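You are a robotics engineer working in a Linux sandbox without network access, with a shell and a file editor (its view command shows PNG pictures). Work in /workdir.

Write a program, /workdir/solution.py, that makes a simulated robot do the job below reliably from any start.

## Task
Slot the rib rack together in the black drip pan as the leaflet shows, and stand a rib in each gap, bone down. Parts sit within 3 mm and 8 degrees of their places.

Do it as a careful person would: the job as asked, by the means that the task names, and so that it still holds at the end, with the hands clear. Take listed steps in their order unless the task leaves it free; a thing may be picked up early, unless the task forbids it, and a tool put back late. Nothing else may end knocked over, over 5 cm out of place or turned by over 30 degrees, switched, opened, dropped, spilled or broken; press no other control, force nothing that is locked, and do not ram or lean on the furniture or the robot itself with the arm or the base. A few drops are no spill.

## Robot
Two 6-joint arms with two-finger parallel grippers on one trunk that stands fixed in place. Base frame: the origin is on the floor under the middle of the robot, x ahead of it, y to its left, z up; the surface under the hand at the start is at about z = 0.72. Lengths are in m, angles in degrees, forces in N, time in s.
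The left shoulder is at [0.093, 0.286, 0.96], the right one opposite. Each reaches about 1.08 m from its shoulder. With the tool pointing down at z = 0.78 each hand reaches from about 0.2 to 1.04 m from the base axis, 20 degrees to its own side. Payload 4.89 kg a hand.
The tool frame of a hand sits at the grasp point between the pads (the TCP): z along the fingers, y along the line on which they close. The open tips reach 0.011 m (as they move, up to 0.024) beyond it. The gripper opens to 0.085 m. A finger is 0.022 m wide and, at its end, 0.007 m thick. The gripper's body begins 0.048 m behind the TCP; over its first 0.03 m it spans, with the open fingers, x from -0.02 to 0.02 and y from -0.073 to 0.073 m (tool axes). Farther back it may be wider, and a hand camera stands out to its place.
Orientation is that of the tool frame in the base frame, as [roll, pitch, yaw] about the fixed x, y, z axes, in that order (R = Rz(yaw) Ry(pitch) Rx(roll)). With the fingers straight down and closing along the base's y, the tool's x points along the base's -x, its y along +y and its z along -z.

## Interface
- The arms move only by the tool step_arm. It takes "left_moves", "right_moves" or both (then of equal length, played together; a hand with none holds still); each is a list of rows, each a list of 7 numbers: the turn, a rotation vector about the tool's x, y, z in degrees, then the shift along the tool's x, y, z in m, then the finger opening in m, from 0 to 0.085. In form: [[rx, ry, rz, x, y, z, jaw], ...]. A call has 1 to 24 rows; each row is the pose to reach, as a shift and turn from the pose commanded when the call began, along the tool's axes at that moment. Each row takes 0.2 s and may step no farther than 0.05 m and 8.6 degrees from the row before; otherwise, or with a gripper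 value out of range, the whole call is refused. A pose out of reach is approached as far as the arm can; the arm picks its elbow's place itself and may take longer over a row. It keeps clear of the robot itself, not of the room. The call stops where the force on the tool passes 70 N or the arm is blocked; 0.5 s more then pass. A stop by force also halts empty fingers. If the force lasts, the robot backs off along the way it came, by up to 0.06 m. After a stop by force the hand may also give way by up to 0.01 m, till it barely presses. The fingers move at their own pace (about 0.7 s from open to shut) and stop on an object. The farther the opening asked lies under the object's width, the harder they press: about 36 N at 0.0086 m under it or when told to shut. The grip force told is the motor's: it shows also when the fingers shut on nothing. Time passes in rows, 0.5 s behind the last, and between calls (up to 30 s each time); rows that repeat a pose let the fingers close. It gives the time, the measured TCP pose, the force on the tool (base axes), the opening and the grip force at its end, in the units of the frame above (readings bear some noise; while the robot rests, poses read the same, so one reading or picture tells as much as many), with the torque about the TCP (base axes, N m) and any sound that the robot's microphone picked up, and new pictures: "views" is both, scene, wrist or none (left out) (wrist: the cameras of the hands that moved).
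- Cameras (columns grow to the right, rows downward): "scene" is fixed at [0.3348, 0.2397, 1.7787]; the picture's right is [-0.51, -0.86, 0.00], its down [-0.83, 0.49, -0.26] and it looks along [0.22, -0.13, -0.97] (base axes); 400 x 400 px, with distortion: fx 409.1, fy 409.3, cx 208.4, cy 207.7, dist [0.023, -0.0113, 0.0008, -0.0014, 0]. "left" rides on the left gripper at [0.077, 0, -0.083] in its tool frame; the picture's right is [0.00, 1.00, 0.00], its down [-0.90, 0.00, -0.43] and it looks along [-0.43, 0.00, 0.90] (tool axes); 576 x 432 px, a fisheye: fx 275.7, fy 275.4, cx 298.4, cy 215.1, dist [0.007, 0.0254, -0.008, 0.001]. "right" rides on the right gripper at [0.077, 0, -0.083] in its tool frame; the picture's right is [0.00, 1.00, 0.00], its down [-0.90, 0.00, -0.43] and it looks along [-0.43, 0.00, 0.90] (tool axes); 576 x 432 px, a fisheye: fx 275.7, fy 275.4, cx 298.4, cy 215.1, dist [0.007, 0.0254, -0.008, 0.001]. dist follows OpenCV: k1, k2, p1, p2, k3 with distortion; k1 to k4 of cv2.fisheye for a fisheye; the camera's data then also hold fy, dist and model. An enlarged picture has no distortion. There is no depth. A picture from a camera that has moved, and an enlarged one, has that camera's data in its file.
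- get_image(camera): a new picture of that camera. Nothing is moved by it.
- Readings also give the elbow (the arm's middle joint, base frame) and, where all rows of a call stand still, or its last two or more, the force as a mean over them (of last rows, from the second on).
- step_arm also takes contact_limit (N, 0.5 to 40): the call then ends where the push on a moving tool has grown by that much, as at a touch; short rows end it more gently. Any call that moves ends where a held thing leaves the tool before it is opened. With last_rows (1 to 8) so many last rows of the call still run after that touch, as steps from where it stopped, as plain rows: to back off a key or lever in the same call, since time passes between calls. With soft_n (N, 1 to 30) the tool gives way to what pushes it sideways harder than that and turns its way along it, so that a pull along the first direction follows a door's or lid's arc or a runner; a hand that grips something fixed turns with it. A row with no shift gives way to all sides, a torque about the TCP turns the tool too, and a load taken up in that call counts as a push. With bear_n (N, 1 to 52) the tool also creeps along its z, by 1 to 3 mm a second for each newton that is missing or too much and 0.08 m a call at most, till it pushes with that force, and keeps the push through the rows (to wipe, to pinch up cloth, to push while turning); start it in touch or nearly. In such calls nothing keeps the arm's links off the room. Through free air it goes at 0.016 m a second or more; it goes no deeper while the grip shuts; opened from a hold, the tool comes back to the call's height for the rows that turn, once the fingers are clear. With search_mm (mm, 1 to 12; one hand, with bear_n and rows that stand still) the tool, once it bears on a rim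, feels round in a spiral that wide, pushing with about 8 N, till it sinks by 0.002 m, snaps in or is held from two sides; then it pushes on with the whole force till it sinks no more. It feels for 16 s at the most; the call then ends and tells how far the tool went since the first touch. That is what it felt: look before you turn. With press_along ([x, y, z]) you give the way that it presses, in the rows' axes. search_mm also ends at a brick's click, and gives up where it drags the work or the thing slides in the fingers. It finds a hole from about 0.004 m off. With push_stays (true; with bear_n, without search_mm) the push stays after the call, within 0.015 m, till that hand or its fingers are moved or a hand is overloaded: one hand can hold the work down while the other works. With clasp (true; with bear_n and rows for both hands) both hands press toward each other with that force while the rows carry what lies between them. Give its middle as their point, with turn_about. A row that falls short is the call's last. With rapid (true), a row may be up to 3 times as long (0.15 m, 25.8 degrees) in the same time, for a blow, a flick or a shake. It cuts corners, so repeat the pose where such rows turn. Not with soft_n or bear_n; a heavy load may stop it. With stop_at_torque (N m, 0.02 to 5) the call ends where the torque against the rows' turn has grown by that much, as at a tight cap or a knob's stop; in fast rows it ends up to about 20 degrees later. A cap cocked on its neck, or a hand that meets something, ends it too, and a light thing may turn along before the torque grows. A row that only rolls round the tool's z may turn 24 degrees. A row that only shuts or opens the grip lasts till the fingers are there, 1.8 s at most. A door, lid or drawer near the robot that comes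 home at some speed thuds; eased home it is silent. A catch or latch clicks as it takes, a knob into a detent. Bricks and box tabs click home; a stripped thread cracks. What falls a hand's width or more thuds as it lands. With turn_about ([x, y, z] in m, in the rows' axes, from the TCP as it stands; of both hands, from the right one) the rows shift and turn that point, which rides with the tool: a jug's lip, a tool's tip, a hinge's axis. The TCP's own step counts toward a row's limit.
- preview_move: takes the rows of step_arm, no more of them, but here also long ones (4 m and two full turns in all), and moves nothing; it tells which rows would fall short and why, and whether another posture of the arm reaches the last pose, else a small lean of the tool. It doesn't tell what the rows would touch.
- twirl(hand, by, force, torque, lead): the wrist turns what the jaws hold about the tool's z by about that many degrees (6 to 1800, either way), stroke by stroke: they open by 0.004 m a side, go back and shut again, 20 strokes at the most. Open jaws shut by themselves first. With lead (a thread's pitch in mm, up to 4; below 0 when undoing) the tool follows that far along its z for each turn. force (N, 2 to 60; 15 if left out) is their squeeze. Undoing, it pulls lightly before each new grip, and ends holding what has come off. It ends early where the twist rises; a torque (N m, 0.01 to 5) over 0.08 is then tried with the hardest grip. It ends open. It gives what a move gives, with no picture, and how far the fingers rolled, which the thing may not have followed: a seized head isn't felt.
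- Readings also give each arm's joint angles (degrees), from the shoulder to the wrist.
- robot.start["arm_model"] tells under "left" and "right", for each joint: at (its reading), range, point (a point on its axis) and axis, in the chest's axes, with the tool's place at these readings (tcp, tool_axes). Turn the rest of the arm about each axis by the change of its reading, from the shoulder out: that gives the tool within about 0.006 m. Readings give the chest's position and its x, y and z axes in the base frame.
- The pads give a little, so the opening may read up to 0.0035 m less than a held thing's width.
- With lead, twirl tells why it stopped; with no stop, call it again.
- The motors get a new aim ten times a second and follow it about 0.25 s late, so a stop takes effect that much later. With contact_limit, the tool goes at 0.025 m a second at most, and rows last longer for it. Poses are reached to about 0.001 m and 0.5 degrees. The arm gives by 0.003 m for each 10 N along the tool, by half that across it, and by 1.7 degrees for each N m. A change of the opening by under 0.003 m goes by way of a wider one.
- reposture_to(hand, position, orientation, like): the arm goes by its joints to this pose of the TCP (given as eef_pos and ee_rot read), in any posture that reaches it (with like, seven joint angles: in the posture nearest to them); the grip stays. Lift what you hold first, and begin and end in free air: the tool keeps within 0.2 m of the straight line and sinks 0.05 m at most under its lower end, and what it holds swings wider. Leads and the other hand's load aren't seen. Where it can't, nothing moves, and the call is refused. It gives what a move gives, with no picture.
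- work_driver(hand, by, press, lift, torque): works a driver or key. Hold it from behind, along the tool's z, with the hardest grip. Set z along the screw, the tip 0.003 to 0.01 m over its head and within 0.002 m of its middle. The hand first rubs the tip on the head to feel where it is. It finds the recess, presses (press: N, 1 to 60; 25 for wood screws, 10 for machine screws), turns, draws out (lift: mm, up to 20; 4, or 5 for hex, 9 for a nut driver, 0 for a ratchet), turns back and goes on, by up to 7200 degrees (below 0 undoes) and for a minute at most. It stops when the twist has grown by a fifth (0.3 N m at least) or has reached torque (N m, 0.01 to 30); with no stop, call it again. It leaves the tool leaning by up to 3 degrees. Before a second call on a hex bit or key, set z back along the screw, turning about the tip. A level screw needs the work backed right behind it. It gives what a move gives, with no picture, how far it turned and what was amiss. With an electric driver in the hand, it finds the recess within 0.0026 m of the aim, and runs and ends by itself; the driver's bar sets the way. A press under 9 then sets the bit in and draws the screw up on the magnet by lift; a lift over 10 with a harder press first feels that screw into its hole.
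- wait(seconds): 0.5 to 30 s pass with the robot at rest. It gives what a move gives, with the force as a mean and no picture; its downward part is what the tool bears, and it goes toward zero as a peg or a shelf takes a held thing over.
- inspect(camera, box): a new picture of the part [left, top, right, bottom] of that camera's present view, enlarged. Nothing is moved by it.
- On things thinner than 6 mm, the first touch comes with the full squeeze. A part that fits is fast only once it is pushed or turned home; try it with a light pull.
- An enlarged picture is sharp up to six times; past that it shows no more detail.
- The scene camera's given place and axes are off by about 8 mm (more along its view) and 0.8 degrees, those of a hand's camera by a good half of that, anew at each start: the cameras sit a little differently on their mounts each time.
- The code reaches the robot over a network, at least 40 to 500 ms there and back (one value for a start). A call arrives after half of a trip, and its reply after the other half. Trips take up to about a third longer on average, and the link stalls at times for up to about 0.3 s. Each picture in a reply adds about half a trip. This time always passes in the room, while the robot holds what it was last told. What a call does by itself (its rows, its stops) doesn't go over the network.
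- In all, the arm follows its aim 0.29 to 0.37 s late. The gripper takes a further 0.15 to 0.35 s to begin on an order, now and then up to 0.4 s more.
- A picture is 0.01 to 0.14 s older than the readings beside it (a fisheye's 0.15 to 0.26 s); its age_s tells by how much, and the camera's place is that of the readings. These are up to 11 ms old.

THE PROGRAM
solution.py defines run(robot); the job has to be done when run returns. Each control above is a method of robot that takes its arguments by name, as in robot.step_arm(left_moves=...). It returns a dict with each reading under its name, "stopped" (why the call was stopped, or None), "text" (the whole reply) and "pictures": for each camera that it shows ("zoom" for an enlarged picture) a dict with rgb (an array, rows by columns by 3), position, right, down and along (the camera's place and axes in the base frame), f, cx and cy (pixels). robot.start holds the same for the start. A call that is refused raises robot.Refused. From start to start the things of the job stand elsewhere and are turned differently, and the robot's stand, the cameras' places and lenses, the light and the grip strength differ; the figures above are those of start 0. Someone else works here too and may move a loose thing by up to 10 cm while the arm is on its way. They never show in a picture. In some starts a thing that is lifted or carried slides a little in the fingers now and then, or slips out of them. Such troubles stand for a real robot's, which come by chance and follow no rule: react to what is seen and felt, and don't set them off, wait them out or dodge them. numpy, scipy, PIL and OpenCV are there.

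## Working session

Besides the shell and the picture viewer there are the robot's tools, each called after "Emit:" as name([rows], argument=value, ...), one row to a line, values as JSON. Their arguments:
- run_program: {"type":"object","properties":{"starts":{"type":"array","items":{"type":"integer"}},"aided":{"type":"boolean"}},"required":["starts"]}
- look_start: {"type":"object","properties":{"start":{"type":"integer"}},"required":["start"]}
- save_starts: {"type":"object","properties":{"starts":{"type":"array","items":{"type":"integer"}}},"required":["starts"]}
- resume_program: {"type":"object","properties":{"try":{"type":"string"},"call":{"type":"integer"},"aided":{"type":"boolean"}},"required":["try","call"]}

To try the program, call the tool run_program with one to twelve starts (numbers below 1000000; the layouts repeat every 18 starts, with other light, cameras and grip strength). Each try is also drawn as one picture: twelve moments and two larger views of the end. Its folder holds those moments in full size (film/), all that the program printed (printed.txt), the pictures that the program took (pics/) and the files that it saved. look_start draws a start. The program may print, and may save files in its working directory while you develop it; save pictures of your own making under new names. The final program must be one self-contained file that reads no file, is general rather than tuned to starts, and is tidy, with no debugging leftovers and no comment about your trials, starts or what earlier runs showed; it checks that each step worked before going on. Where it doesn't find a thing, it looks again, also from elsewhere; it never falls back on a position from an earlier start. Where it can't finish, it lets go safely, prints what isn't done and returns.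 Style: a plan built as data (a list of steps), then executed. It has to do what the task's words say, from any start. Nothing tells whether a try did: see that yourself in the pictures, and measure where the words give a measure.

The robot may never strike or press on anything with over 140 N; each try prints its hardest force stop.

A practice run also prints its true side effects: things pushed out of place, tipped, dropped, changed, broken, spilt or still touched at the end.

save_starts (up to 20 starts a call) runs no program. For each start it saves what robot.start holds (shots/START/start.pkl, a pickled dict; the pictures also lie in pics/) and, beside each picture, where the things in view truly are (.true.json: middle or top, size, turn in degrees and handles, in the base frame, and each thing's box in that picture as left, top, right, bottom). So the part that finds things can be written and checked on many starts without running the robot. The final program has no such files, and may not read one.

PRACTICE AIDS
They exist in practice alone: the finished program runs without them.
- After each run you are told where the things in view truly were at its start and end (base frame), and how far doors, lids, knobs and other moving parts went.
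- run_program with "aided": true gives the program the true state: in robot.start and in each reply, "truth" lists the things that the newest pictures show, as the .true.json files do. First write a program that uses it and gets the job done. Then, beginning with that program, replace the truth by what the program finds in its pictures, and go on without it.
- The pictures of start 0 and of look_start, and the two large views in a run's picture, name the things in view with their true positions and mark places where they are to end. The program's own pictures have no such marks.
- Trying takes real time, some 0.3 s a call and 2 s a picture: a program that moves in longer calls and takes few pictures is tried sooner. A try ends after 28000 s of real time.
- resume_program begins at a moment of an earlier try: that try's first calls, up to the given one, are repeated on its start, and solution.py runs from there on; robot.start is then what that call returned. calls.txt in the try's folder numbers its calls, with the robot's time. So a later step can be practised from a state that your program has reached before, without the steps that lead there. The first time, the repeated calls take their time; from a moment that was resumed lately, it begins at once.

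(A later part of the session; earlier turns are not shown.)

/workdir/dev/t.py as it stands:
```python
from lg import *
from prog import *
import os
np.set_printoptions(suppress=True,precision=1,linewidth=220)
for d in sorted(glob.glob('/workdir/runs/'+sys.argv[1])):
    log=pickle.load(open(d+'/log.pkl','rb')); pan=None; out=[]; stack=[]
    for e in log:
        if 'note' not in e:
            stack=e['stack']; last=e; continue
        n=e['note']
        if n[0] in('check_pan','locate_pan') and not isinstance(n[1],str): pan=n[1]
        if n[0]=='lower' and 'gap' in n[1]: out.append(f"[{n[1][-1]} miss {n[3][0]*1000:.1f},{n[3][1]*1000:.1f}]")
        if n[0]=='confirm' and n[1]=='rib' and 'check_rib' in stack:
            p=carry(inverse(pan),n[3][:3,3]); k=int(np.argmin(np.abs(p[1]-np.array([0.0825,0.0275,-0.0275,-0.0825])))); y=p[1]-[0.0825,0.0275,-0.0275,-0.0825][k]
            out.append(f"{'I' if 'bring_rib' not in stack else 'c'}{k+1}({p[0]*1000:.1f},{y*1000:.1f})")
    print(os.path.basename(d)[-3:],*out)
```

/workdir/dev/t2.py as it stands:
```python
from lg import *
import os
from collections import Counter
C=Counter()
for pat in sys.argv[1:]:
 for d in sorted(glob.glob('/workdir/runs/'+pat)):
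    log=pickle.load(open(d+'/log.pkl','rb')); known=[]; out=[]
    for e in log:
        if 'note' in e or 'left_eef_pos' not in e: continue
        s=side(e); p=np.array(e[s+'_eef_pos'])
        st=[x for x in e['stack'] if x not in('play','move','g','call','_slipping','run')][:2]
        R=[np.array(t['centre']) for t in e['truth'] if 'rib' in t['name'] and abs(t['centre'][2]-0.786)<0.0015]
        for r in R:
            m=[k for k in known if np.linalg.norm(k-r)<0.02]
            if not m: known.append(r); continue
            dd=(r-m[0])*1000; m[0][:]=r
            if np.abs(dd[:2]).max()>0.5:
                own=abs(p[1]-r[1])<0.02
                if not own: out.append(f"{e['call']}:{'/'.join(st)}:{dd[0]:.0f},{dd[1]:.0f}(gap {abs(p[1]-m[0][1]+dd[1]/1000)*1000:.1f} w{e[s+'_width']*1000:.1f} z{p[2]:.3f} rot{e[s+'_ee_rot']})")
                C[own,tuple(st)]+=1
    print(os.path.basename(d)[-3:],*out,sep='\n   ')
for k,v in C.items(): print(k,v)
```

```bash
cd /workdir; cat src/65_job.py src/70_plan.py
```

```text
# ---------------------------------------------------------------- the steps

TRIES = 10


class Job(Handler):
    def __init__(self, robot):
        super().__init__(robot)
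        self.free_spots = []

    def fit_plate(self, step):
        for _ in range(TRIES):
            try:
                hand = self.fetch_plate(step)
                if hand and self.insert(hand, step):
                    return
            except Dropped as drop:
                self.gather(step.part, drop.place)
        raise Trouble(f"a {step.part} could not be fitted")

    def plates_for(self, step):
        """The plates that may go to this seat, in the order of the stand; one that lies in the pan has to go first."""
        stock = sorted(self.stock, key=lambda plate: carry(inverse(self.stand.pose), plate.place) @ (0.1, 1, 0))
        plates = [plate for plate in stock + self.strays if plate.kind == step.part]
        return [plate for plate in plates if self.in_the_way(plate)] or plates

    def fetch_plate(self, step):
        """Takes the next plate that can be gripped, or else shifts one. Returns the hand that holds it, or None."""
        plates, seat = self.plates_for(step), self.seat(step)
        if not plates and self.vain_searches > 3:
            raise Trouble(f"a {step.part} is not to be found")
        for plate in plates:
            grip = self.plan_grip(plate, seat)
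            if grip:
                hand = self.take(plate, grip)
                if not hand and not self.knows(plate):
                    self.gather(step.part, plate.place)
                return hand
        plates.sort(key=lambda plate: plate in self.stock)
        push = next(filter(None, (self.plan_push(plate, seat) for plate in plates)), None)
        near = self.shove(push) if push else (plates or [self.stand])[0].place
        self.strays = [plate for plate in self.strays if np.linalg.norm(plate.place - near) > 0.15]
        self.gather(step.part, near)
        return None

    def insert(self, hand, step):
        """Slots the held plate in, lets go and feels for its top. Returns whether it sits where it belongs."""
        for width in (4, 7, 10):
            if self.work_in(hand, self.lower(hand, step), width) < ENTRY[step.part] - 0.004:
                break
            self.carry(hand, raised(hand.aim, 0.06))
            self.locate_pan([], hand)
        else:
            raise Trouble(f"a {step.part} does not go in")
        self.let_go(hand)
        if self.pan_dragged:
            hand.move(raised(hand.aim, 0.05))
            self.locate_pan([], hand)
        height = self.feel_height(hand, step)
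        if height is None:
            self.gather(step.part, self.seat(step)[:3, 3])
        elif abs(height) > 0.0015:
            self.strays.append(Thing(step.part, raised(self.seat(step), height)))
        else:
            self.rack.append(step)
        return step in self.rack

    def rib_in(self, step):
        """The rib that stands upright in this step's gap, or None."""
        for rib in self.ribs:
            along, across, over = np.abs(carry(inverse(self.seat(step)), rib.place))
            if along < 0.05 and across < 0.02 and over < 0.008 and tilt(rib.pose) < 10:
                return rib
        return None

    def sits_well(self, step, play):
        rib = self.rib_in(step)
        if rib is None:
            return False
        angle = apart(levelled(rib.pose), self.seat(step))[1]
        return np.linalg.norm((rib.place - self.seat(step)[:3, 3])[:2]) < play and min(angle, 180 - angle) < 4

    def stand_rib(self, step):
        for attempt in range(TRIES):
            if self.sits_well(step, 0.0015 + 0.0002 * min(attempt, 6)):
                return
            if self.sits_well(step, 0.007) and self.adjust_rib(self.rib_in(step), step):
                continue
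            rib = self.rib_in(step) or self.next_rib(step)
            grip = rib and self.plan_grip(rib, self.seat(step))
            try:
                if not grip:
                    self.gather_ribs(self.rearrange(rib, step) if rib else self.pan.place, attempt)
                elif not self.bring_rib(rib, grip, step) and not self.knows(rib):
                    self.gather_ribs(rib.place, attempt)
            except Dropped as drop:
                self.gather_ribs(drop.place)
        raise Trouble("a rib could not be stood in its gap")

    def next_rib(self, step):
        """The loose rib that is easiest to take, or None; those that lie on the rack go first, from the top."""
        def effort(rib):
            grip = tilt(rib.pose) < 58 and self.plan_grip(rib, self.seat(step))
            return -rib.place[2] * self.in_the_way(rib), grip.cost if grip else 50 + tilt(rib.pose)

        standing = [self.rib_in(other) for other in gaps()]
        return min((rib for rib in self.ribs if rib not in standing), key=effort, default=None)

    def bring_rib(self, rib, grip, step):
        """Takes a rib and stands it in a gap, unless something lies there. Returns whether it was taken."""
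        place, hand = rib.pose, self.take(rib, grip)
        if not hand:
            return False
        if place[2, 3] < TABLE + 0.04 and tilt(place) < 5:
            self.free_spots.append(place)
        goal = self.lower(hand, step)
        if hand.measured[2, 3] < goal[2, 3] + 0.02:
            self.leave_rib(hand, goal, step)
        else:
            self.carry(hand, raised(hand.aim, 0.04))
            self.ribs.append(self.put_back(hand))
            self.gather_ribs(self.seat(step)[:3, 3], 1)
        return True

    def adjust_rib(self, rib, step):
        """Slides a rib on the rails to the middle of its gap. Returns whether it could be gripped.

        It is held by its very top, where the opening fingers cannot nudge its neighbours.
        """
        grip = not rib.fumbles and self.choose_grip(rib, self.seat(step), self.things(but=rib), "placed rib")
        if not grip or not self.get_hold(rib, grip):
            return False
        hand, goal = grip.hand, self.seat(step) @ grip.hand.held
        goal[2, 3] = hand.measured[2, 3]
        hand.move(hand.trimmed(goal), step=0.003, settle=1)
        self.leave_rib(hand, goal, step)
        return True

    def leave_rib(self, hand, goal, step):
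        """Slides a rib on the rails by what the arm has missed, lets go and looks at it."""
        for _ in range(2):
            miss = (goal[:3, 3] - hand.measured[:3, 3]) * (1, 1, 0)
            if 0.0006 < np.linalg.norm(miss) < 0.003:
                hand.move(moved(hand.aim, 0.8 * miss), settle=1)
        self.let_go(hand)
        self.check_rib(hand, step)

    def vacant_spots(self, but=None):
        """The places on the table where an earlier rib stood and nothing lies now."""
        others = self.things(but)
        return [spot for spot in self.free_spots if all(box_distance(spot[:3, 3], other) > 0.03 for other in others)]

    def put_back(self, hand):
        """Sets what a hand holds down on a vacant spot, or else where it came from. Returns that thing."""
        thing = hand.load
        spots = [spot @ turn("z", half) for spot in self.vacant_spots() for half in (0, 180)]
        spots = [spot for spot in spots if all(self.allows(hand, raised(spot @ hand.held, rise)) for rise in (0, 0.11))]
        self.set_down(hand, min(spots, key=lambda spot: abs(heading(spot @ hand.held)), default=thing.pose))
        return thing

    def rearrange(self, rib, step):
        """Moves a rib that cannot be taken straight to its gap. Returns where to look for it then.

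        It is set down where an earlier one stood, tipped onto its side if it is upside down, or pushed along.
        """
        others, upside_down = self.things(but=rib), tilt(rib.pose) > 130
        spots = self.vacant_spots(but=rib) + ([levelled(rib.pose)] if upside_down and not self.in_the_way(rib) else [])
        if upside_down:
            goals = [raised(spot, 0.004) @ turn("x", roll) for spot in spots for roll in (125, -125)]
            grip = cheapest(self.choose_grip(rib, goal, others, "stray rib", 180) for goal in goals)
        else:
            grip = tilt(rib.pose) < 20 and cheapest(self.choose_grip(rib, spot, others, "far rib") for spot in spots)
        if grip:
            if self.take(rib, grip):
                self.set_down(grip.hand, grip.goal)
            return rib.place
        push = self.plan_push(rib, self.seat(step))
        return self.shove(push) if push else rib.place

    def check_rib(self, hand, step):
        """Looks from straight above at the rib in a gap."""
        hand.jaw = 0.085
        self.travel(hand, self.within_reach(hand, raised(self.seat(step), 0.106) @ downward()))
        view = hand.look()
        self.forget(self.rib_in(step))
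        self.check_pan(view)
        rib = Thing("rib", self.seat(step))
        if self.confirm(rib, [view]) is None:
            self.gather_ribs(rib.place)
        else:
            self.ribs = [rib] + [other for other in self.ribs if box_distance(other.place, rib) > 0]

    def count_ribs(self, _step):
        """Looks at the ribs from nearby, and searches the table if any is missing."""
        studied = []
        for rib in list(self.ribs):
            if all(np.abs(rib.place - spot).max() > 0.11 for spot in studied):
                group = [other.place for other in self.ribs if np.abs(other.place - rib.place).max() < 0.22]
                middle = (np.min(group, axis=0) + np.max(group, axis=0)) / 2
                studied.append(np.clip(middle, rib.place - 0.11, rib.place + 0.11))
                self.locate_ribs(studied[-1])
        if len(self.ribs) < len(gaps()):
            self.gather_ribs(self.pan.place + (*SPOTS[0], 0), 1)

    def inspect(self, _step):
        """Looks over the ribs till all stand well, and sets right any that a later one has nudged."""
        for round_number in range(5):
            hand = self.nearer_hand(self.pan.place)
            for step in gaps():
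                self.check_rib(hand, step)
            ends = self.view_from(hand, self.pan.place + 0.05 * UP, 0.25, heading(self.pan.pose), 28)
            for rib in filter(None, map(self.rib_in, gaps())):
                if bone_evidence(rib.pose, [ends]) < -0.15:
                    rib.pose = rib.pose @ turn("x", 180)
            amiss = [step for step in gaps() if not self.sits_well(step, 0.0017 + 0.0003 * round_number)]
            if not amiss:
                return
            for step in amiss:
                self.stand_rib(step)
        raise Trouble("the ribs do not stay in the middle of their gaps")

    def withdraw(self, _step=None):
        """Puts back what a hand still holds, and parks the hands."""
        for hand in sorted(self.hands.values(), key=lambda hand: hand.parked):
            if hand.load:
                with suppress(Dropped):
                    self.put_back(hand)
            hand.jaw = 0.085 if hand.aim[2, 3] > CARRY_FOOT + 0.03 else hand.jaw
            hand.move(raised(hand.aim, max(CARRY_FOOT + 0.06 - hand.aim[2, 3], 0)))
            self.park(hand)
# ---------------------------------------------------------------- the plan

@dataclass(frozen=True)
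class Step:
    """One step of the job: the method of Job that does it, and the part with its place in the pan."""

    name: str
    action: str
    part: str = ""
    across: float = 0.0
    along: float = 0.0


PLAN = [
    Step("finding the pan, the plates and the ribs", "survey"),
    *[Step(f"rail {n} in its clips", "fit_plate", "rail", across=across)
      for n, across in enumerate((0.035, -0.035), 1)],
    *[Step(f"divider {n} across the rails", "fit_plate", "divider", along=along)
      for n, along in enumerate((-0.11, -0.055, 0.0, 0.055, 0.11), 1)],
    Step("a close look at the ribs", "count_ribs"),
    *[Step(f"a rib in gap {n}", "stand_rib", "rib", along=along)
      for n, along in enumerate((0.0825, 0.0275, -0.0275, -0.0825), 1)],
    Step("the last look at the ribs", "inspect"),
    Step("hands clear", "withdraw"),
]


def run(robot):
    job = Job(robot)
    for number, step in enumerate(PLAN):
        try:
            getattr(job, step.action)(step)
        except (Trouble, robot.Refused) as reason:
            print(f"Stopped: {reason}. Not done: {'; '.join(left.name for left in PLAN[number:])}.")
            with suppress(Trouble, robot.Refused):
                job.withdraw()
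            return
```

```bash
cd /workdir; cat src/60_handling.py; cat dev/spy.py
```

```text
# ---------------------------------------------------------------- taking and setting down

class Dropped(Exception):
    """A part has left the fingers on the way, over this place."""

    def __init__(self, place):
        super().__init__()
        self.place = place


class Handler(Planner):
    """Takes, carries and sets down the parts. A hand's `held` is its tool in the frame of its `load`."""

    def knows(self, thing):
        return thing in self.stock + self.strays + self.ribs

    def forget(self, thing):
        for group in (self.stock, self.strays, self.ribs):
            if thing in group:
                group.remove(thing)

    def take(self, thing, grip):
        """Grips a thing and lifts it. Returns the hand that has it then, or None."""
        if not self.get_hold(thing, grip):
            return None
        self.lift(thing, grip)
        return self.hand_over(grip.hand, grip) if grip.then else grip.hand

    def get_hold(self, thing, grip):
        """Looks at a thing from ever nearer and grips it. Returns whether the hand holds it."""
        hand, views = grip.hand, []
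        over = grip.tool(thing, 0.04)
        over = raised(over, max(lift_to_carry(thing) - 0.06, CARRY_FOOT - TABLE - clearance([over], 0.05, []), 0.01))
        hand.jaw = max(grip.opening, 0.05)
        for pose in [self.within_reach(hand, shift(y=-0.09) @ over)] * (thing.kind != "rib") + [over]:
            self.travel(hand, pose)
            views.append(hand.look())
        off = self.confirm(thing, views)
        if off is not None and off < 0.012:
            hand.jaw = grip.opening
            hand.move(grip.tool(thing, 0.04), settle=2)
            off = self.confirm(thing, views + [hand.look()])
            if off is not None and off < 0.004:
                if self.close_on(thing, grip):
                    return True
                thing.fumbles += 1
            hand.move(grip.tool(thing, 0.04), step=0.012)
            hand.move(raised(hand.aim, max(over[2, 3] - hand.aim[2, 3], 0)))
        if off is None:
            self.forget(thing)
        return False

    def close_on(self, thing, grip):
        """Brings the fingers round a thing and shuts them. Returns whether they hold it."""
        hand, flat = grip.hand, np.abs(grip.up) @ thing.size < 0.01
        hand.move(grip.tool(thing, 0.034))
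        touched = hand.move(grip.tool(thing), step=0.005, contact_limit=6)
        if touched and not (flat and apart(hand.measured, grip.tool(thing))[0] < 0.003):
            return False
        hand.held = grip.local
        # A flat plate is pinched by its edges: the tips feel for what bears it, and grow longer as they shut.
        if flat and (touched or hand.move(grip.tool(thing, -0.009), step=0.002, contact_limit=3)):
            hand.move(hand.aim @ shift(z=tip_reach(grip.opening) - tip_reach(hand.span(thing)) + 0.001))
        hand.set_jaw(max(hand.span(thing) - 0.012, 0))
        if not hand.holds(thing):
            hand.set_jaw(grip.opening)
            return False
        # The pads centre the thing and square it to themselves; along them it stays where it was.
        hand.held = turn("z", 180 * grip.reverse) @ squared(inverse(thing.pose) @ hand.measured, grip.local)
        return True

    def lift(self, thing, grip):
        hand, out = grip.hand, 0.02 * thing.pose[:3, :3] @ grip.up
        hand.load, rise = thing, lift_to_carry(thing)
        thing.pose = thing.pose @ turn("z", 180 * grip.reverse)
        self.forget(thing)
        hand.move(moved(hand.aim, out), step=0.01)
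        self.carry(hand, raised(hand.aim, rise - out[2]))

    def hand_over(self, giver, grip):
        """Passes the held thing to the other hand, which grips it from its top. Returns that hand."""
        taker = grip.then.hand
        self.carry(giver, grip.goal @ giver.held, settle=2)
        for _ in range(3):
            thing = giver.load.at(giver.measured @ inverse(giver.held))
            taker.jaw = grip.then.opening
            self.go(taker, grip.then.tool(thing, 0.09))
            held = self.close_on(thing, grip.then)
            if held:
                break
            taker.move(grip.then.tool(thing, 0.09), step=0.015)
            giver.play([giver.aim])
            self.check_hold(giver)
        else:
            raise Trouble("a part does not pass from hand to hand")
        taker.load, giver.load = thing.at(grip.then.goal), None
        giver.set_jaw(grip.opening)
        giver.move(giver.aim @ shift(z=-0.03), step=0.01)
        giver.move(giver.aim @ shift(z=-0.08))
        return taker

    def check_hold(self, hand):
        if not hand.holds(hand.load):
            hand.load = None
            raise Dropped(hand.measured[:3, 3])

    def carry(self, hand, goal, settle=0):
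        self.check_hold(hand)
        self.travel(hand, goal, settle)
        self.check_hold(hand)

    def follow_slide(self, hand, view):
        """Notes how a rib has slid between the pads."""
        rib = Thing("rib", hand.measured @ inverse(hand.held))
        pose, share, count = refine_rib(rib, [view], (), (0.01, 0, 0.01, 0, 0.08, 0), (0.012, 0.006, 0.003, 0.0015))
        if share > 0.6 and count > 30:
            hand.held = inverse(pose) @ hand.measured

    def lower(self, hand, step):
        """Brings the held part over its seat and lowers it till it touches. Returns the tool's pose for the seat."""
        part = hand.load
        self.carry(hand, raised(self.seat(step) @ hand.held, lift_to_carry(part.at(self.seat(step)))), settle=2)
        view = hand.look()
        if part.kind == "rib":
            self.follow_slide(hand, view)
        self.check_pan(view)
        goal = self.seat(step) @ hand.held
        self.carry(hand, raised(goal, lift_to_carry(part.at(self.seat(step)))))
        self.carry(hand, raised(goal, ENTRY[part.kind] + 0.018))
        if not hand.move(raised(goal, NARROWS[part.kind] + 0.004), step=0.004, contact_limit=5):
            over = hand.trimmed(raised(goal, NARROWS[part.kind] + 0.003))
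            hand.move(over, hand.trimmed(raised(goal, -0.002)), step=0.003, contact_limit=5)
        return goal

    def work_in(self, hand, goal, width):
        """Presses a plate that has caught on a rim and feels for its slot. Returns how far it stays short."""
        def short():
            return hand.measured[2, 3] - goal[2, 3]

        for spiral in (0, width, width, width):
            before = short()
            if before < 0.0025 or not hand.holds(hand.load):
                break
            hand.bear_down(spiral)
            self.pan_dragged = self.pan_dragged or spiral > 0
            if spiral and before - short() < 0.002:
                break
        return short()

    def let_go(self, hand):
        hand.load = None
        hand.set_jaw(hand.width + (0.0034 if hand.width > 0.01 else 0.009))
        hand.move(raised(hand.aim, 0.036), step=0.012)

    def set_down(self, hand, place):
        """Lowers the held thing onto this place and lets go."""
        thing, goal = hand.load, place @ hand.held
        self.carry(hand, raised(goal, lift_to_carry(thing.at(place))))
        self.carry(hand, raised(goal, 0.03))
        hand.move(raised(goal, -0.012), step=0.004, contact_limit=5)
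        self.let_go(hand)
        hand.move(raised(hand.aim, 0.05))
        thing.pose = place

    def feel_height(self, hand, step):
        """Presses lightly on a plate. Returns how far its top stands over where it belongs, or None."""
        seat, size = self.seat(step), SIZE[step.part]
        choices = [seat @ turn("z", half) @ grip_pose(size, pitch, 0, 0.014 * (step.part == "rail"), 0)
                   for pitch in (0, 15, 30) for half in (0, 180)]
        tool = min(choices, key=lambda pose: ((abs(heading(pose) - heading(hand.aim)) > 60)
                                              + (not hand.reaches(raised(pose, 0.085)))))
        hand.jaw = 0.0
        hand.move(raised(hand.aim, 0.012), raised(tool, max(hand.aim[2, 3] - tool[2, 3], 0.03)), settle=2)
        touched = hand.move(raised(tool, -0.005), step=0.003, contact_limit=6)
        height = hand.measured[2, 3] - tool[2, 3]
        hand.move(raised(tool, 0.085))
        return height if touched else None

    def shove(self, push):
        """Pushes a thing along with the shut fingers, as far as it goes easily."""
        hand, tool = push.hand, push.tool
        hand.jaw = 0.0
        self.travel(hand, raised(tool, max(CARRY_FOOT + 0.02 - tool[2, 3], 0.08)))
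        hand.move(raised(tool, 0.045))
        if hand.move(tool, step=0.005, contact_limit=5):
            hand.move(raised(hand.aim, 0.001))
        if hand.aim[2, 3] < tool[2, 3] + 0.005:
            hand.move(moved(hand.aim, push.stroke), step=0.005, contact_limit=6)
            hand.move(moved(hand.aim, -0.006 * unit(push.stroke)))
        hand.move(raised(hand.aim, 0.09))
        self.forget(push.thing)
        return push.thing.place + push.stroke
# ---- dev only: logging proxy
import pickle as _pk, sys as _sys, traceback as _tb
_K={'long slotted rail':'rail','divider plate':'divider','rubbed beef rib':'rib','black drip pan':'pan','grooved plate stand':'stand'}
class _Spy:
    log=[]; truth=[]; clock=0; n=0
    def __init__(s,r): s._r=r; s.start=r.start; s.Refused=r.Refused; s._keep('start',{},r.start)
    def _keep(s,name,kw,o):
        _Spy.clock=o.get('clock',_Spy.clock); _Spy.truth=[t for t in o.get('truth',[]) if t['name'] in _K]
        f=_sys._getframe(2); st=[]
        while f is not None and len(st)<14: st.append(f.f_code.co_name); f=f.f_back
        d={k:v for k,v in o.items() if k not in('pictures','truth','arm_model','text')}
        d.update(call=_Spy.n,name=name,stack=st,truth=[{k:v for k,v in t.items() if k!='box'} for t in _Spy.truth],pics=list(o.get('pictures',{})),kw={k:(v if 'moves' not in k else (len(v),v[-1])) for k,v in kw.items()})
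        d['notes']=[l for l in o.get('text','').split('\n') if any(w in l for w in('leant','sound','left the','short','reach','heard'))]
        if 'bear_n' in kw: d['text']=o.get('text','')
        _Spy.log.append(d); _Spy.n+=1
    def __getattr__(s,name):
        def call(**kw):
            o=getattr(s._r,name)(**kw); s._keep(name,kw,o); return o
        return call
def _note(*a): _Spy.log.append(dict(note=a,clock=_Spy.clock,call=_Spy.n-1))
def _watch(owner,name,show):
    f=getattr(owner,name) if owner else globals()[name]
    def g(*a,**k):
        try: r=f(*a,**k)
        except Exception as e: _note(name,'raised',repr(e)); raise
        _note(name,*show(r,*a)); return r
    if owner: setattr(owner,name,g)
    else: globals()[name]=g
_run=run
def run(robot):
    try: _run(_Spy(robot))
    except Exception: _note('crash',_tb.format_exc()); print(_tb.format_exc()[-200:])
    finally: _pk.dump(_Spy.log,open('log.pkl','wb'))
_watch(Handler,'lower',lambda r,s,h,st:(st.name,r.copy(),h.measured[:3,3]-r[:3,3]))
_watch(Handler,'work_in',lambda r,s,h,g,w:(w,r))
_watch(Handler,'feel_height',lambda r,s,h,st:(st.name,r))
_watch(Handler,'take',lambda r,s,t,g:(t.kind,g.hand.side,r and r.side,t.pose.copy(),g.cost,g.local.copy()))
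_watch(Handler,'shove',lambda r,s,p:(p.thing.pose.copy(),p.hand.side,p.stroke,p.cost))
_watch(Handler,'close_on',lambda r,s,t,g:(t.kind,g.hand.side,r,g.hand.width,g.hand.force,g.hand.held))
_watch(Handler,'hand_over',lambda r,s,h,g:(h.side,g.goal.copy()))
_watch(Watcher,'gather',lambda r,s,k,p:(k,s.missing(k),len(s.strays)))
_watch(None,'find_fallen',lambda r,*a:(r[0] and r[0].pose.copy(),r[0] and f'{tilt(r[0].pose):.0f}/{r[1]:.2f}'))
_watch(Handler,'set_down',lambda r,s,h,p:(p.copy(),))
_watch(Watcher,'confirm',lambda r,s,t,v:(t.kind,r,t.pose.copy()))
_watch(Watcher,'locate_pan',lambda r,s,*a:(s.pan.pose.copy(),))
_watch(Watcher,'check_pan',lambda r,s,*a:(s.pan.pose.copy(),))
_watch(Watcher,'locate_plates',lambda r,s,*a:(s.stand.pose.copy(),''.join(p.kind[0] for p in s.stock)))
_watch(Watcher,'locate_ribs',lambda r,s,*a:(len(s.ribs),[(*np.round(x.place,3).tolist(),round(tilt(x.pose))) for x in s.ribs]))
_watch(Watcher,'survey',lambda r,s,*a:(len(s.ribs),s.leaflet and s.leaflet.pose.copy()))
_watch(None,'calibrate',lambda r,v:(len(r),_pk.dump({x.hand.side:x.hand.mount for x in v},open('mount.pkl','wb'))))
_watch(Job,'adjust_rib',lambda r,s,rib,st:(st.name,r))
```

```bash
cd /workdir/dev; OMP_NUM_THREADS=1 OPENBLAS_NUM_THREADS=1 python3 t.py '038_*'; OMP_NUM_THREADS=1 OPENBLAS_NUM_THREADS=1 python3 t2.py '038_*' | cut -c1-200
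```

```text
208 [1 miss 0.0,-0.6] c1(-0.6,0.0) [2 miss 0.3,-0.0] c2(-0.5,0.8) [3 miss -0.0,0.8] c3(-4.1,0.4) I3(0.3,0.5) [4 miss -0.2,0.2] c4(-1.8,0.8) I4(-0.1,0.8) I1(-0.5,0.6) I2(-0.3,1.1) I3(-0.3,0.7) I4(-0.6,0.7)
210 [1 miss -0.7,1.0] c1(-0.4,-0.2) [2 miss -0.1,-0.8] c2(-0.7,0.3) [3 miss -0.1,0.1] c3(-0.8,-0.2) [4 miss -0.3,-0.9] c4(-0.3,0.1) I1(-0.5,-0.0) I2(-1.0,0.6) I3(-0.9,2.0) I4(-0.3,0.3) I3(-0.6,-1.2) I1(-0.8,-0.1) I2(-1.0,0.5) I3(-0.8,-1.2) I4(-0.4,0.1)
215 [1 miss 0.3,-0.0] c1(0.6,1.0) [2 miss -0.1,-0.4] c2(-1.8,0.6) I2(-0.2,0.9) [3 miss -0.2,0.7] c3(1.4,0.6) [4 miss -0.2,-0.7] c4(-2.2,1.4) I4(-0.3,0.9) I1(0.2,3.7) I2(-0.7,1.3) I3(0.7,0.7) I4(-0.5,0.9) I1(-0.2,0.1) I1(-0.0,0.2) I2(-0.8,0.8) I3(1.1,0.8) I4(-0.2,0.6)
216 [1 miss 0.9,0.3] c1(-1.4,-0.9) [2 miss -0.2,-1.1] c2(0.4,-0.3) [3 miss 0.8,-0.5] c3(0.1,-0.9) [4 miss 0.3,0.6] c4(-0.2,-1.0) I1(-0.8,1.6) I2(-0.3,0.9) I3(-0.3,0.5) I4(0.0,-1.2) I1(0.1,-0.7) I1(0.1,-0.8) I2(0.6,0.8) I3(0.1,0.3) I4(0.1,-1.0)
217 [1 miss -0.1,-0.7] c1(-1.1,0.8) [2 miss -0.8,0.4] c2(0.2,0.3) [3 miss 0.0,0.0] c3(-2.5,0.6) I3(-0.3,0.8) [4 miss 0.9,0.6] c4(-1.9,0.7) I4(-0.1,0.8) I1(-0.8,1.4) I2(0.1,0.6) I3(-0.4,1.0) I4(0.0,1.0)
243 [1 miss 0.2,0.4] c1(0.3,1.2) [2 miss -0.2,0.9] c2(-0.8,0.7) [3 miss 0.7,-0.1] c3(-0.4,0.8) [4 miss -0.3,0.1] c4(-1.7,1.4) I4(0.4,0.8) I1(0.4,3.2) I2(-0.5,3.9) I3(-0.7,4.1) I4(0.3,0.7) I1(-0.0,0.6) I2(-0.2,0.6) I3(-0.5,0.8) I1(-0.0,0.5) I2(-0.1,0.5) I3(-0.3,0.7) I4(0.4,0.7)
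244 [1 miss -0.1,0.2] c1(-1.3,-0.2) [2 miss 0.6,-0.1] c2(-0.2,-0.1) [3 miss -0.5,-0.8] c3(0.6,0.5) [4 miss -0.1,-0.0] c4(0.9,-0.0) I1(-1.5,0.2) I2(-0.7,0.7) I3(0.1,0.7) I4(1.2,-0.1)
245 [1 miss 0.2,-0.2] c1(-1.6,0.7) I1(0.6,1.2) [2 miss -0.0,-0.4] c2(-0.7,0.7) [3 miss -0.4,0.4] c3(1.0,1.3) [4 miss -0.1,0.3] c4(-1.1,1.6) I4(0.6,0.8) I1(0.3,1.6) I2(-1.1,1.1) I3(0.8,3.4) I4(0.7,0.8) I3(-1.1,1.3) I1(0.6,1.5) I2(-1.2,1.1) I3(-1.1,1.3) I4(0.4,1.0)
246 [1 miss -0.9,0.4] c1(-0.9,0.3) [2 miss 0.1,0.2] c2(-0.7,0.2) [3 miss -1.0,-0.2] c3(-2.2,0.4) I3(-2.7,-0.0) I3(0.6,0.2) [4 miss 0.4,-0.1] c4(-0.8,0.8) I1(-1.0,2.3) I2(-1.3,0.7) I3(0.6,2.4) I4(-1.1,0.4) I1(0.2,0.3) I3(0.1,-0.1) I1(0.2,-0.0) I2(-1.3,0.9) I3(-0.0,-0.3) I4(-1.0,0.5)
247 [1 miss 1.0,-0.8] c1(-0.1,-0.3) [2 miss -0.1,-0.2] c2(-0.6,-0.2) [3 miss 0.1,-0.0] c3(-0.2,0.1) [4 miss -0.2,0.9] c4(0.4,-0.1) I1(-0.4,1.5) I2(-1.0,1.6) I3(-0.3,0.2) I4(0.2,-0.3) I2(-0.6,0.1) I1(-0.2,2.0) I2(-0.6,-0.0) I3(-0.1,0.1) I4(0.2,-0.1) I1(-0.3,0.3) I1(-0.3,0.0) I2(-0.2,-0.3) I3(-0.3,0.0) I4(0.5,0.0)
248 [1 miss -0.6,-0.5] c1(-0.2,0.7) [2 miss 0.1,-0.6] c2(-0.4,0.3) [3 miss 0.3,-0.4] c3(-3.5,0.6) I3(-0.2,0.4) [4 miss 0.7,-0.3] c4(-5.1,1.4) I4(-0.2,0.4) I1(0.0,1.0) I2(-0.1,0.5) I3(-0.8,1.0) I4(-0.0,0.5)
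249 [1 miss 1.5,-0.2] c1(-0.2,0.2) [2 miss -0.1,-0.3] c2(0.4,-0.5) [3 miss 0.0,0.1] c3(0.1,-0.4) [4 miss -0.3,-0.3] c4(-0.6,-0.1) I1(-0.4,0.5) I2(0.2,1.2) I3(-0.6,-0.2) I4(-0.4,0.2)
208
   340:adjust_rib/stand_rib:1,0(gap 109.8 w38.1 z0.825 rot[180.0, -0.1, 179.8])
   341:set_jaw/let_go:-1,0(gap 109.7 w41.7 z0.825 rot[180.0, -0.1, 179.8])
   369:lower/bring_rib:1,0(gap 164.6 w37.8 z0.819 rot[-179.7, -0.2, -179.9])
210
   320:leave_rib/bring_rib:-1,0(gap 55.8 w38.1 z0.817 rot[180.0, 0.0, 179.8])
   321:leave_rib/bring_rib:1,0(gap 55.0 w38.1 z0.817 rot[-179.9, 0.0, 179.7])
   340:lower/bring_rib:-1,0(gap 110.3 w38.0 z0.817 rot[-179.8, 0.9, 180.0])
   341:set_jaw/let_go:1,0(gap 110.4 w41.2 z0.817 rot[180.0, 1.0, -180.0])
   362:set_jaw/let_go:0,2(gap 55.2 w41.6 z0.820 rot[179.8, 15.0, 179.7])
215
   345:set_jaw/let_go:0,2(gap 55.5 w41.7 z0.818 rot[180.0, 15.1, 179.8])
   461:adjust_rib/stand_rib:0,-1(gap 164.2 w38.2 z0.825 rot[179.9, 0.1, 179.6])
216
   259:set_jaw/let_go:0,2(gap 54.6 w41.8 z0.819 rot[179.8, 1.0, 179.8])
   277:lower/bring_rib:1,0(gap 112.8 w38.0 z0.819 rot[-179.9, 0.1, 179.5])
   278:leave_rib/bring_rib:-1,0(gap 112.6 w38.0 z0.819 rot[-179.7, 0.1, 179.5])
   280:set_jaw/let_go:0,1(gap 55.4 w41.7 z0.819 rot[-179.8, 0.0, 179.6])
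   301:set_jaw/let_go:0,1(gap 55.9 w41.6 z0.818 rot[179.5, 0.0, 179.7])
217
   287:lower/bring_rib:1,0(gap 110.6 w38.0 z0.819 rot[-179.9, -1.0, 179.6])
   287:lower/bring_rib:1,0(gap 54.6 w38.0 z0.819 rot[-179.9, -1.0, 179.6])
   288:set_jaw/let_go:-1,0(gap 110.6 w41.4 z0.819 rot[-179.9, -1.0, 179.6])
   288:set_jaw/let_go:-1,0(gap 54.6 w41.4 z0.819 rot[-179.9, -1.0, 179.6])
   299:adjust_rib/stand_rib:1,0(gap 54.8 w38.0 z0.824 rot[179.9, 0.1, 179.5])
   300:set_jaw/let_go:-1,0(gap 54.8 w41.8 z0.824 rot[179.9, 0.1, 179.5])
243
   253:set_jaw/let_go:0,2(gap 55.3 w41.6 z0.818 rot[-179.8, -0.8, -179.7])
   273:set_jaw/let_go:0,2(gap 55.2 w41.8 z0.817 rot[-179.6, -1.2, 179.9])
   292:set_jaw/let_go:0,3(gap 55.1 w41.4 z0.816 rot[179.8, -0.6, 179.9])
   302:set_jaw/close_on:-1,0(gap 58.9 w37.9 z0.824 rot[179.8, 0.2, 179.9])
   303:adjust_rib/stand_rib:1,0(gap 58.8 w37.9 z0.824 rot[-179.7, 0.2, -179.5])
   327:leave_rib/adjust_rib:-1,0(gap 106.2 w38.1 z0.825 rot[180.0, 0.1, -179.8])
   328:set_jaw/let_go:1,0(gap 106.2 w41.5 z0.825 rot[180.0, 0.1, -179.8])
   339:adjust_rib/stand_rib:1,0(gap 111.1 w38.3 z0.824 rot[-179.8, 0.0, -179.8])
   340:set_jaw/let_go:-1,0(gap 110.6 w41.5 z0.823 rot[-179.8, 0.0, 179.7])
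   340:set_jaw/let_go:-1,-3(gap 51.6 w41.5 z0.823 rot[-179.8, 0.0, 179.7])
244
   271:leave_rib/bring_rib:-1,0(gap 55.3 w38.0 z0.820 rot[-179.6, 0.6, -180.0])
   272:set_jaw/let_go:1,0(gap 55.5 w41.6 z0.820 rot[-179.6, 0.5, -180.0])
   293:set_jaw/let_go:0,1(gap 54.2 w41.4 z0.817 rot[179.9, -0.3, -180.0])
245
   305:lower/bring_rib:-1,0(gap 110.3 w38.0 z0.817 rot[179.5, 0.1, -178.9])
   307:leave_rib/bring_rib:1,0(gap 111.1 w38.0 z0.817 rot[179.5, 0.1, -178.9])
   326:lower/bring_rib:-1,0(gap 165.4 w38.0 z0.819 rot[179.9, 15.0, -178.2])
   327:set_jaw/let_go:0,2(gap 54.4 w41.6 z0.819 rot[179.9, 15.0, -178.2])
   327:set_jaw/let_go:1,0(gap 165.4 w41.6 z0.819 rot[179.9, 15.0, -178.2])
   361:adjust_rib/stand_rib:-1,0(gap 111.1 w38.2 z0.824 rot[179.8, 0.0, -178.5])
   362:set_jaw/let_go:1,0(gap 111.0 w41.6 z0.824 rot[179.8, 0.0, -178.5])
246
   315:set_jaw/let_go:0,2(gap 55.4 w41.7 z0.818 rot[179.8, -0.7, 179.4])
   346:adjust_rib/stand_rib:2,0(gap 55.3 w38.2 z0.825 rot[-179.9, -0.1, 180.0])
   346:adjust_rib/stand_rib:3,0(gap 112.3 w38.2 z0.825 rot[-179.9, -0.1, 180.0])
   347:set_jaw/let_go:-3,0(gap 55.4 w41.6 z0.824 rot[-179.9, -0.1, 180.0])
   347:set_jaw/let_go:-3,0(gap 112.4 w41.6 z0.824 rot[-179.9, -0.1, 180.0])
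   380:set_jaw/let_go:0,2(gap 55.1 w41.8 z0.818 rot[179.5, 15.1, 179.7])
   401:adjust_rib/stand_rib:1,0(gap 54.9 w38.0 z0.825 rot[179.8, 0.1, -179.8])
   402:set_jaw/let_go:-1,0(gap 54.9 w41.6 z0.824 rot[179.8, 0.1, -179.8])
247
   230:set_jaw/let_go:0,1(gap 55.6 w41.8 z0.817 rot[-179.7, 0.4, 179.7])
   249:set_jaw/let_go:0,2(gap 54.4 w41.6 z0.818 rot[-180.0, 0.8, -179.9])
   292:leave_rib/adjust_rib:1,0(gap 110.6 w37.9 z0.824 rot[-180.0, -0.1, 179.8])
   293:set_jaw/let_go:-1,0(gap 109.8 w41.6 z0.823 rot[-180.0, -0.1, 179.8])
248
   333:set_jaw/let_go:0,1(gap 54.2 w41.1 z0.823 rot[-179.8, 27.7, -179.9])
249
   269:set_jaw/let_go:0,2(gap 54.4 w41.7 z0.818 rot[-180.0, 0.6, -180.0])
(np.True_, ('set_jaw', 'let_go')) 17
(np.True_, ('leave_rib', 'bring_rib')) 24
(np.False_, ('adjust_rib', 'stand_rib')) 9
(np.True_, ('adjust_rib', 'stand_rib')) 20
(np.False_, ('set_jaw', 'let_go')) 31
(np.False_, ('lower', 'bring_rib')) 7
(np.False_, ('leave_rib', 'bring_rib')) 5
(np.True_, ('set_jaw', 'close_on')) 15
(np.True_, ('leave_rib', 'adjust_rib')) 8
(np.False_, ('set_jaw', 'close_on')) 1
(np.False_, ('leave_rib', 'adjust_rib')) 2
(np.True_, ('lower', 'bring_rib')) 1
```

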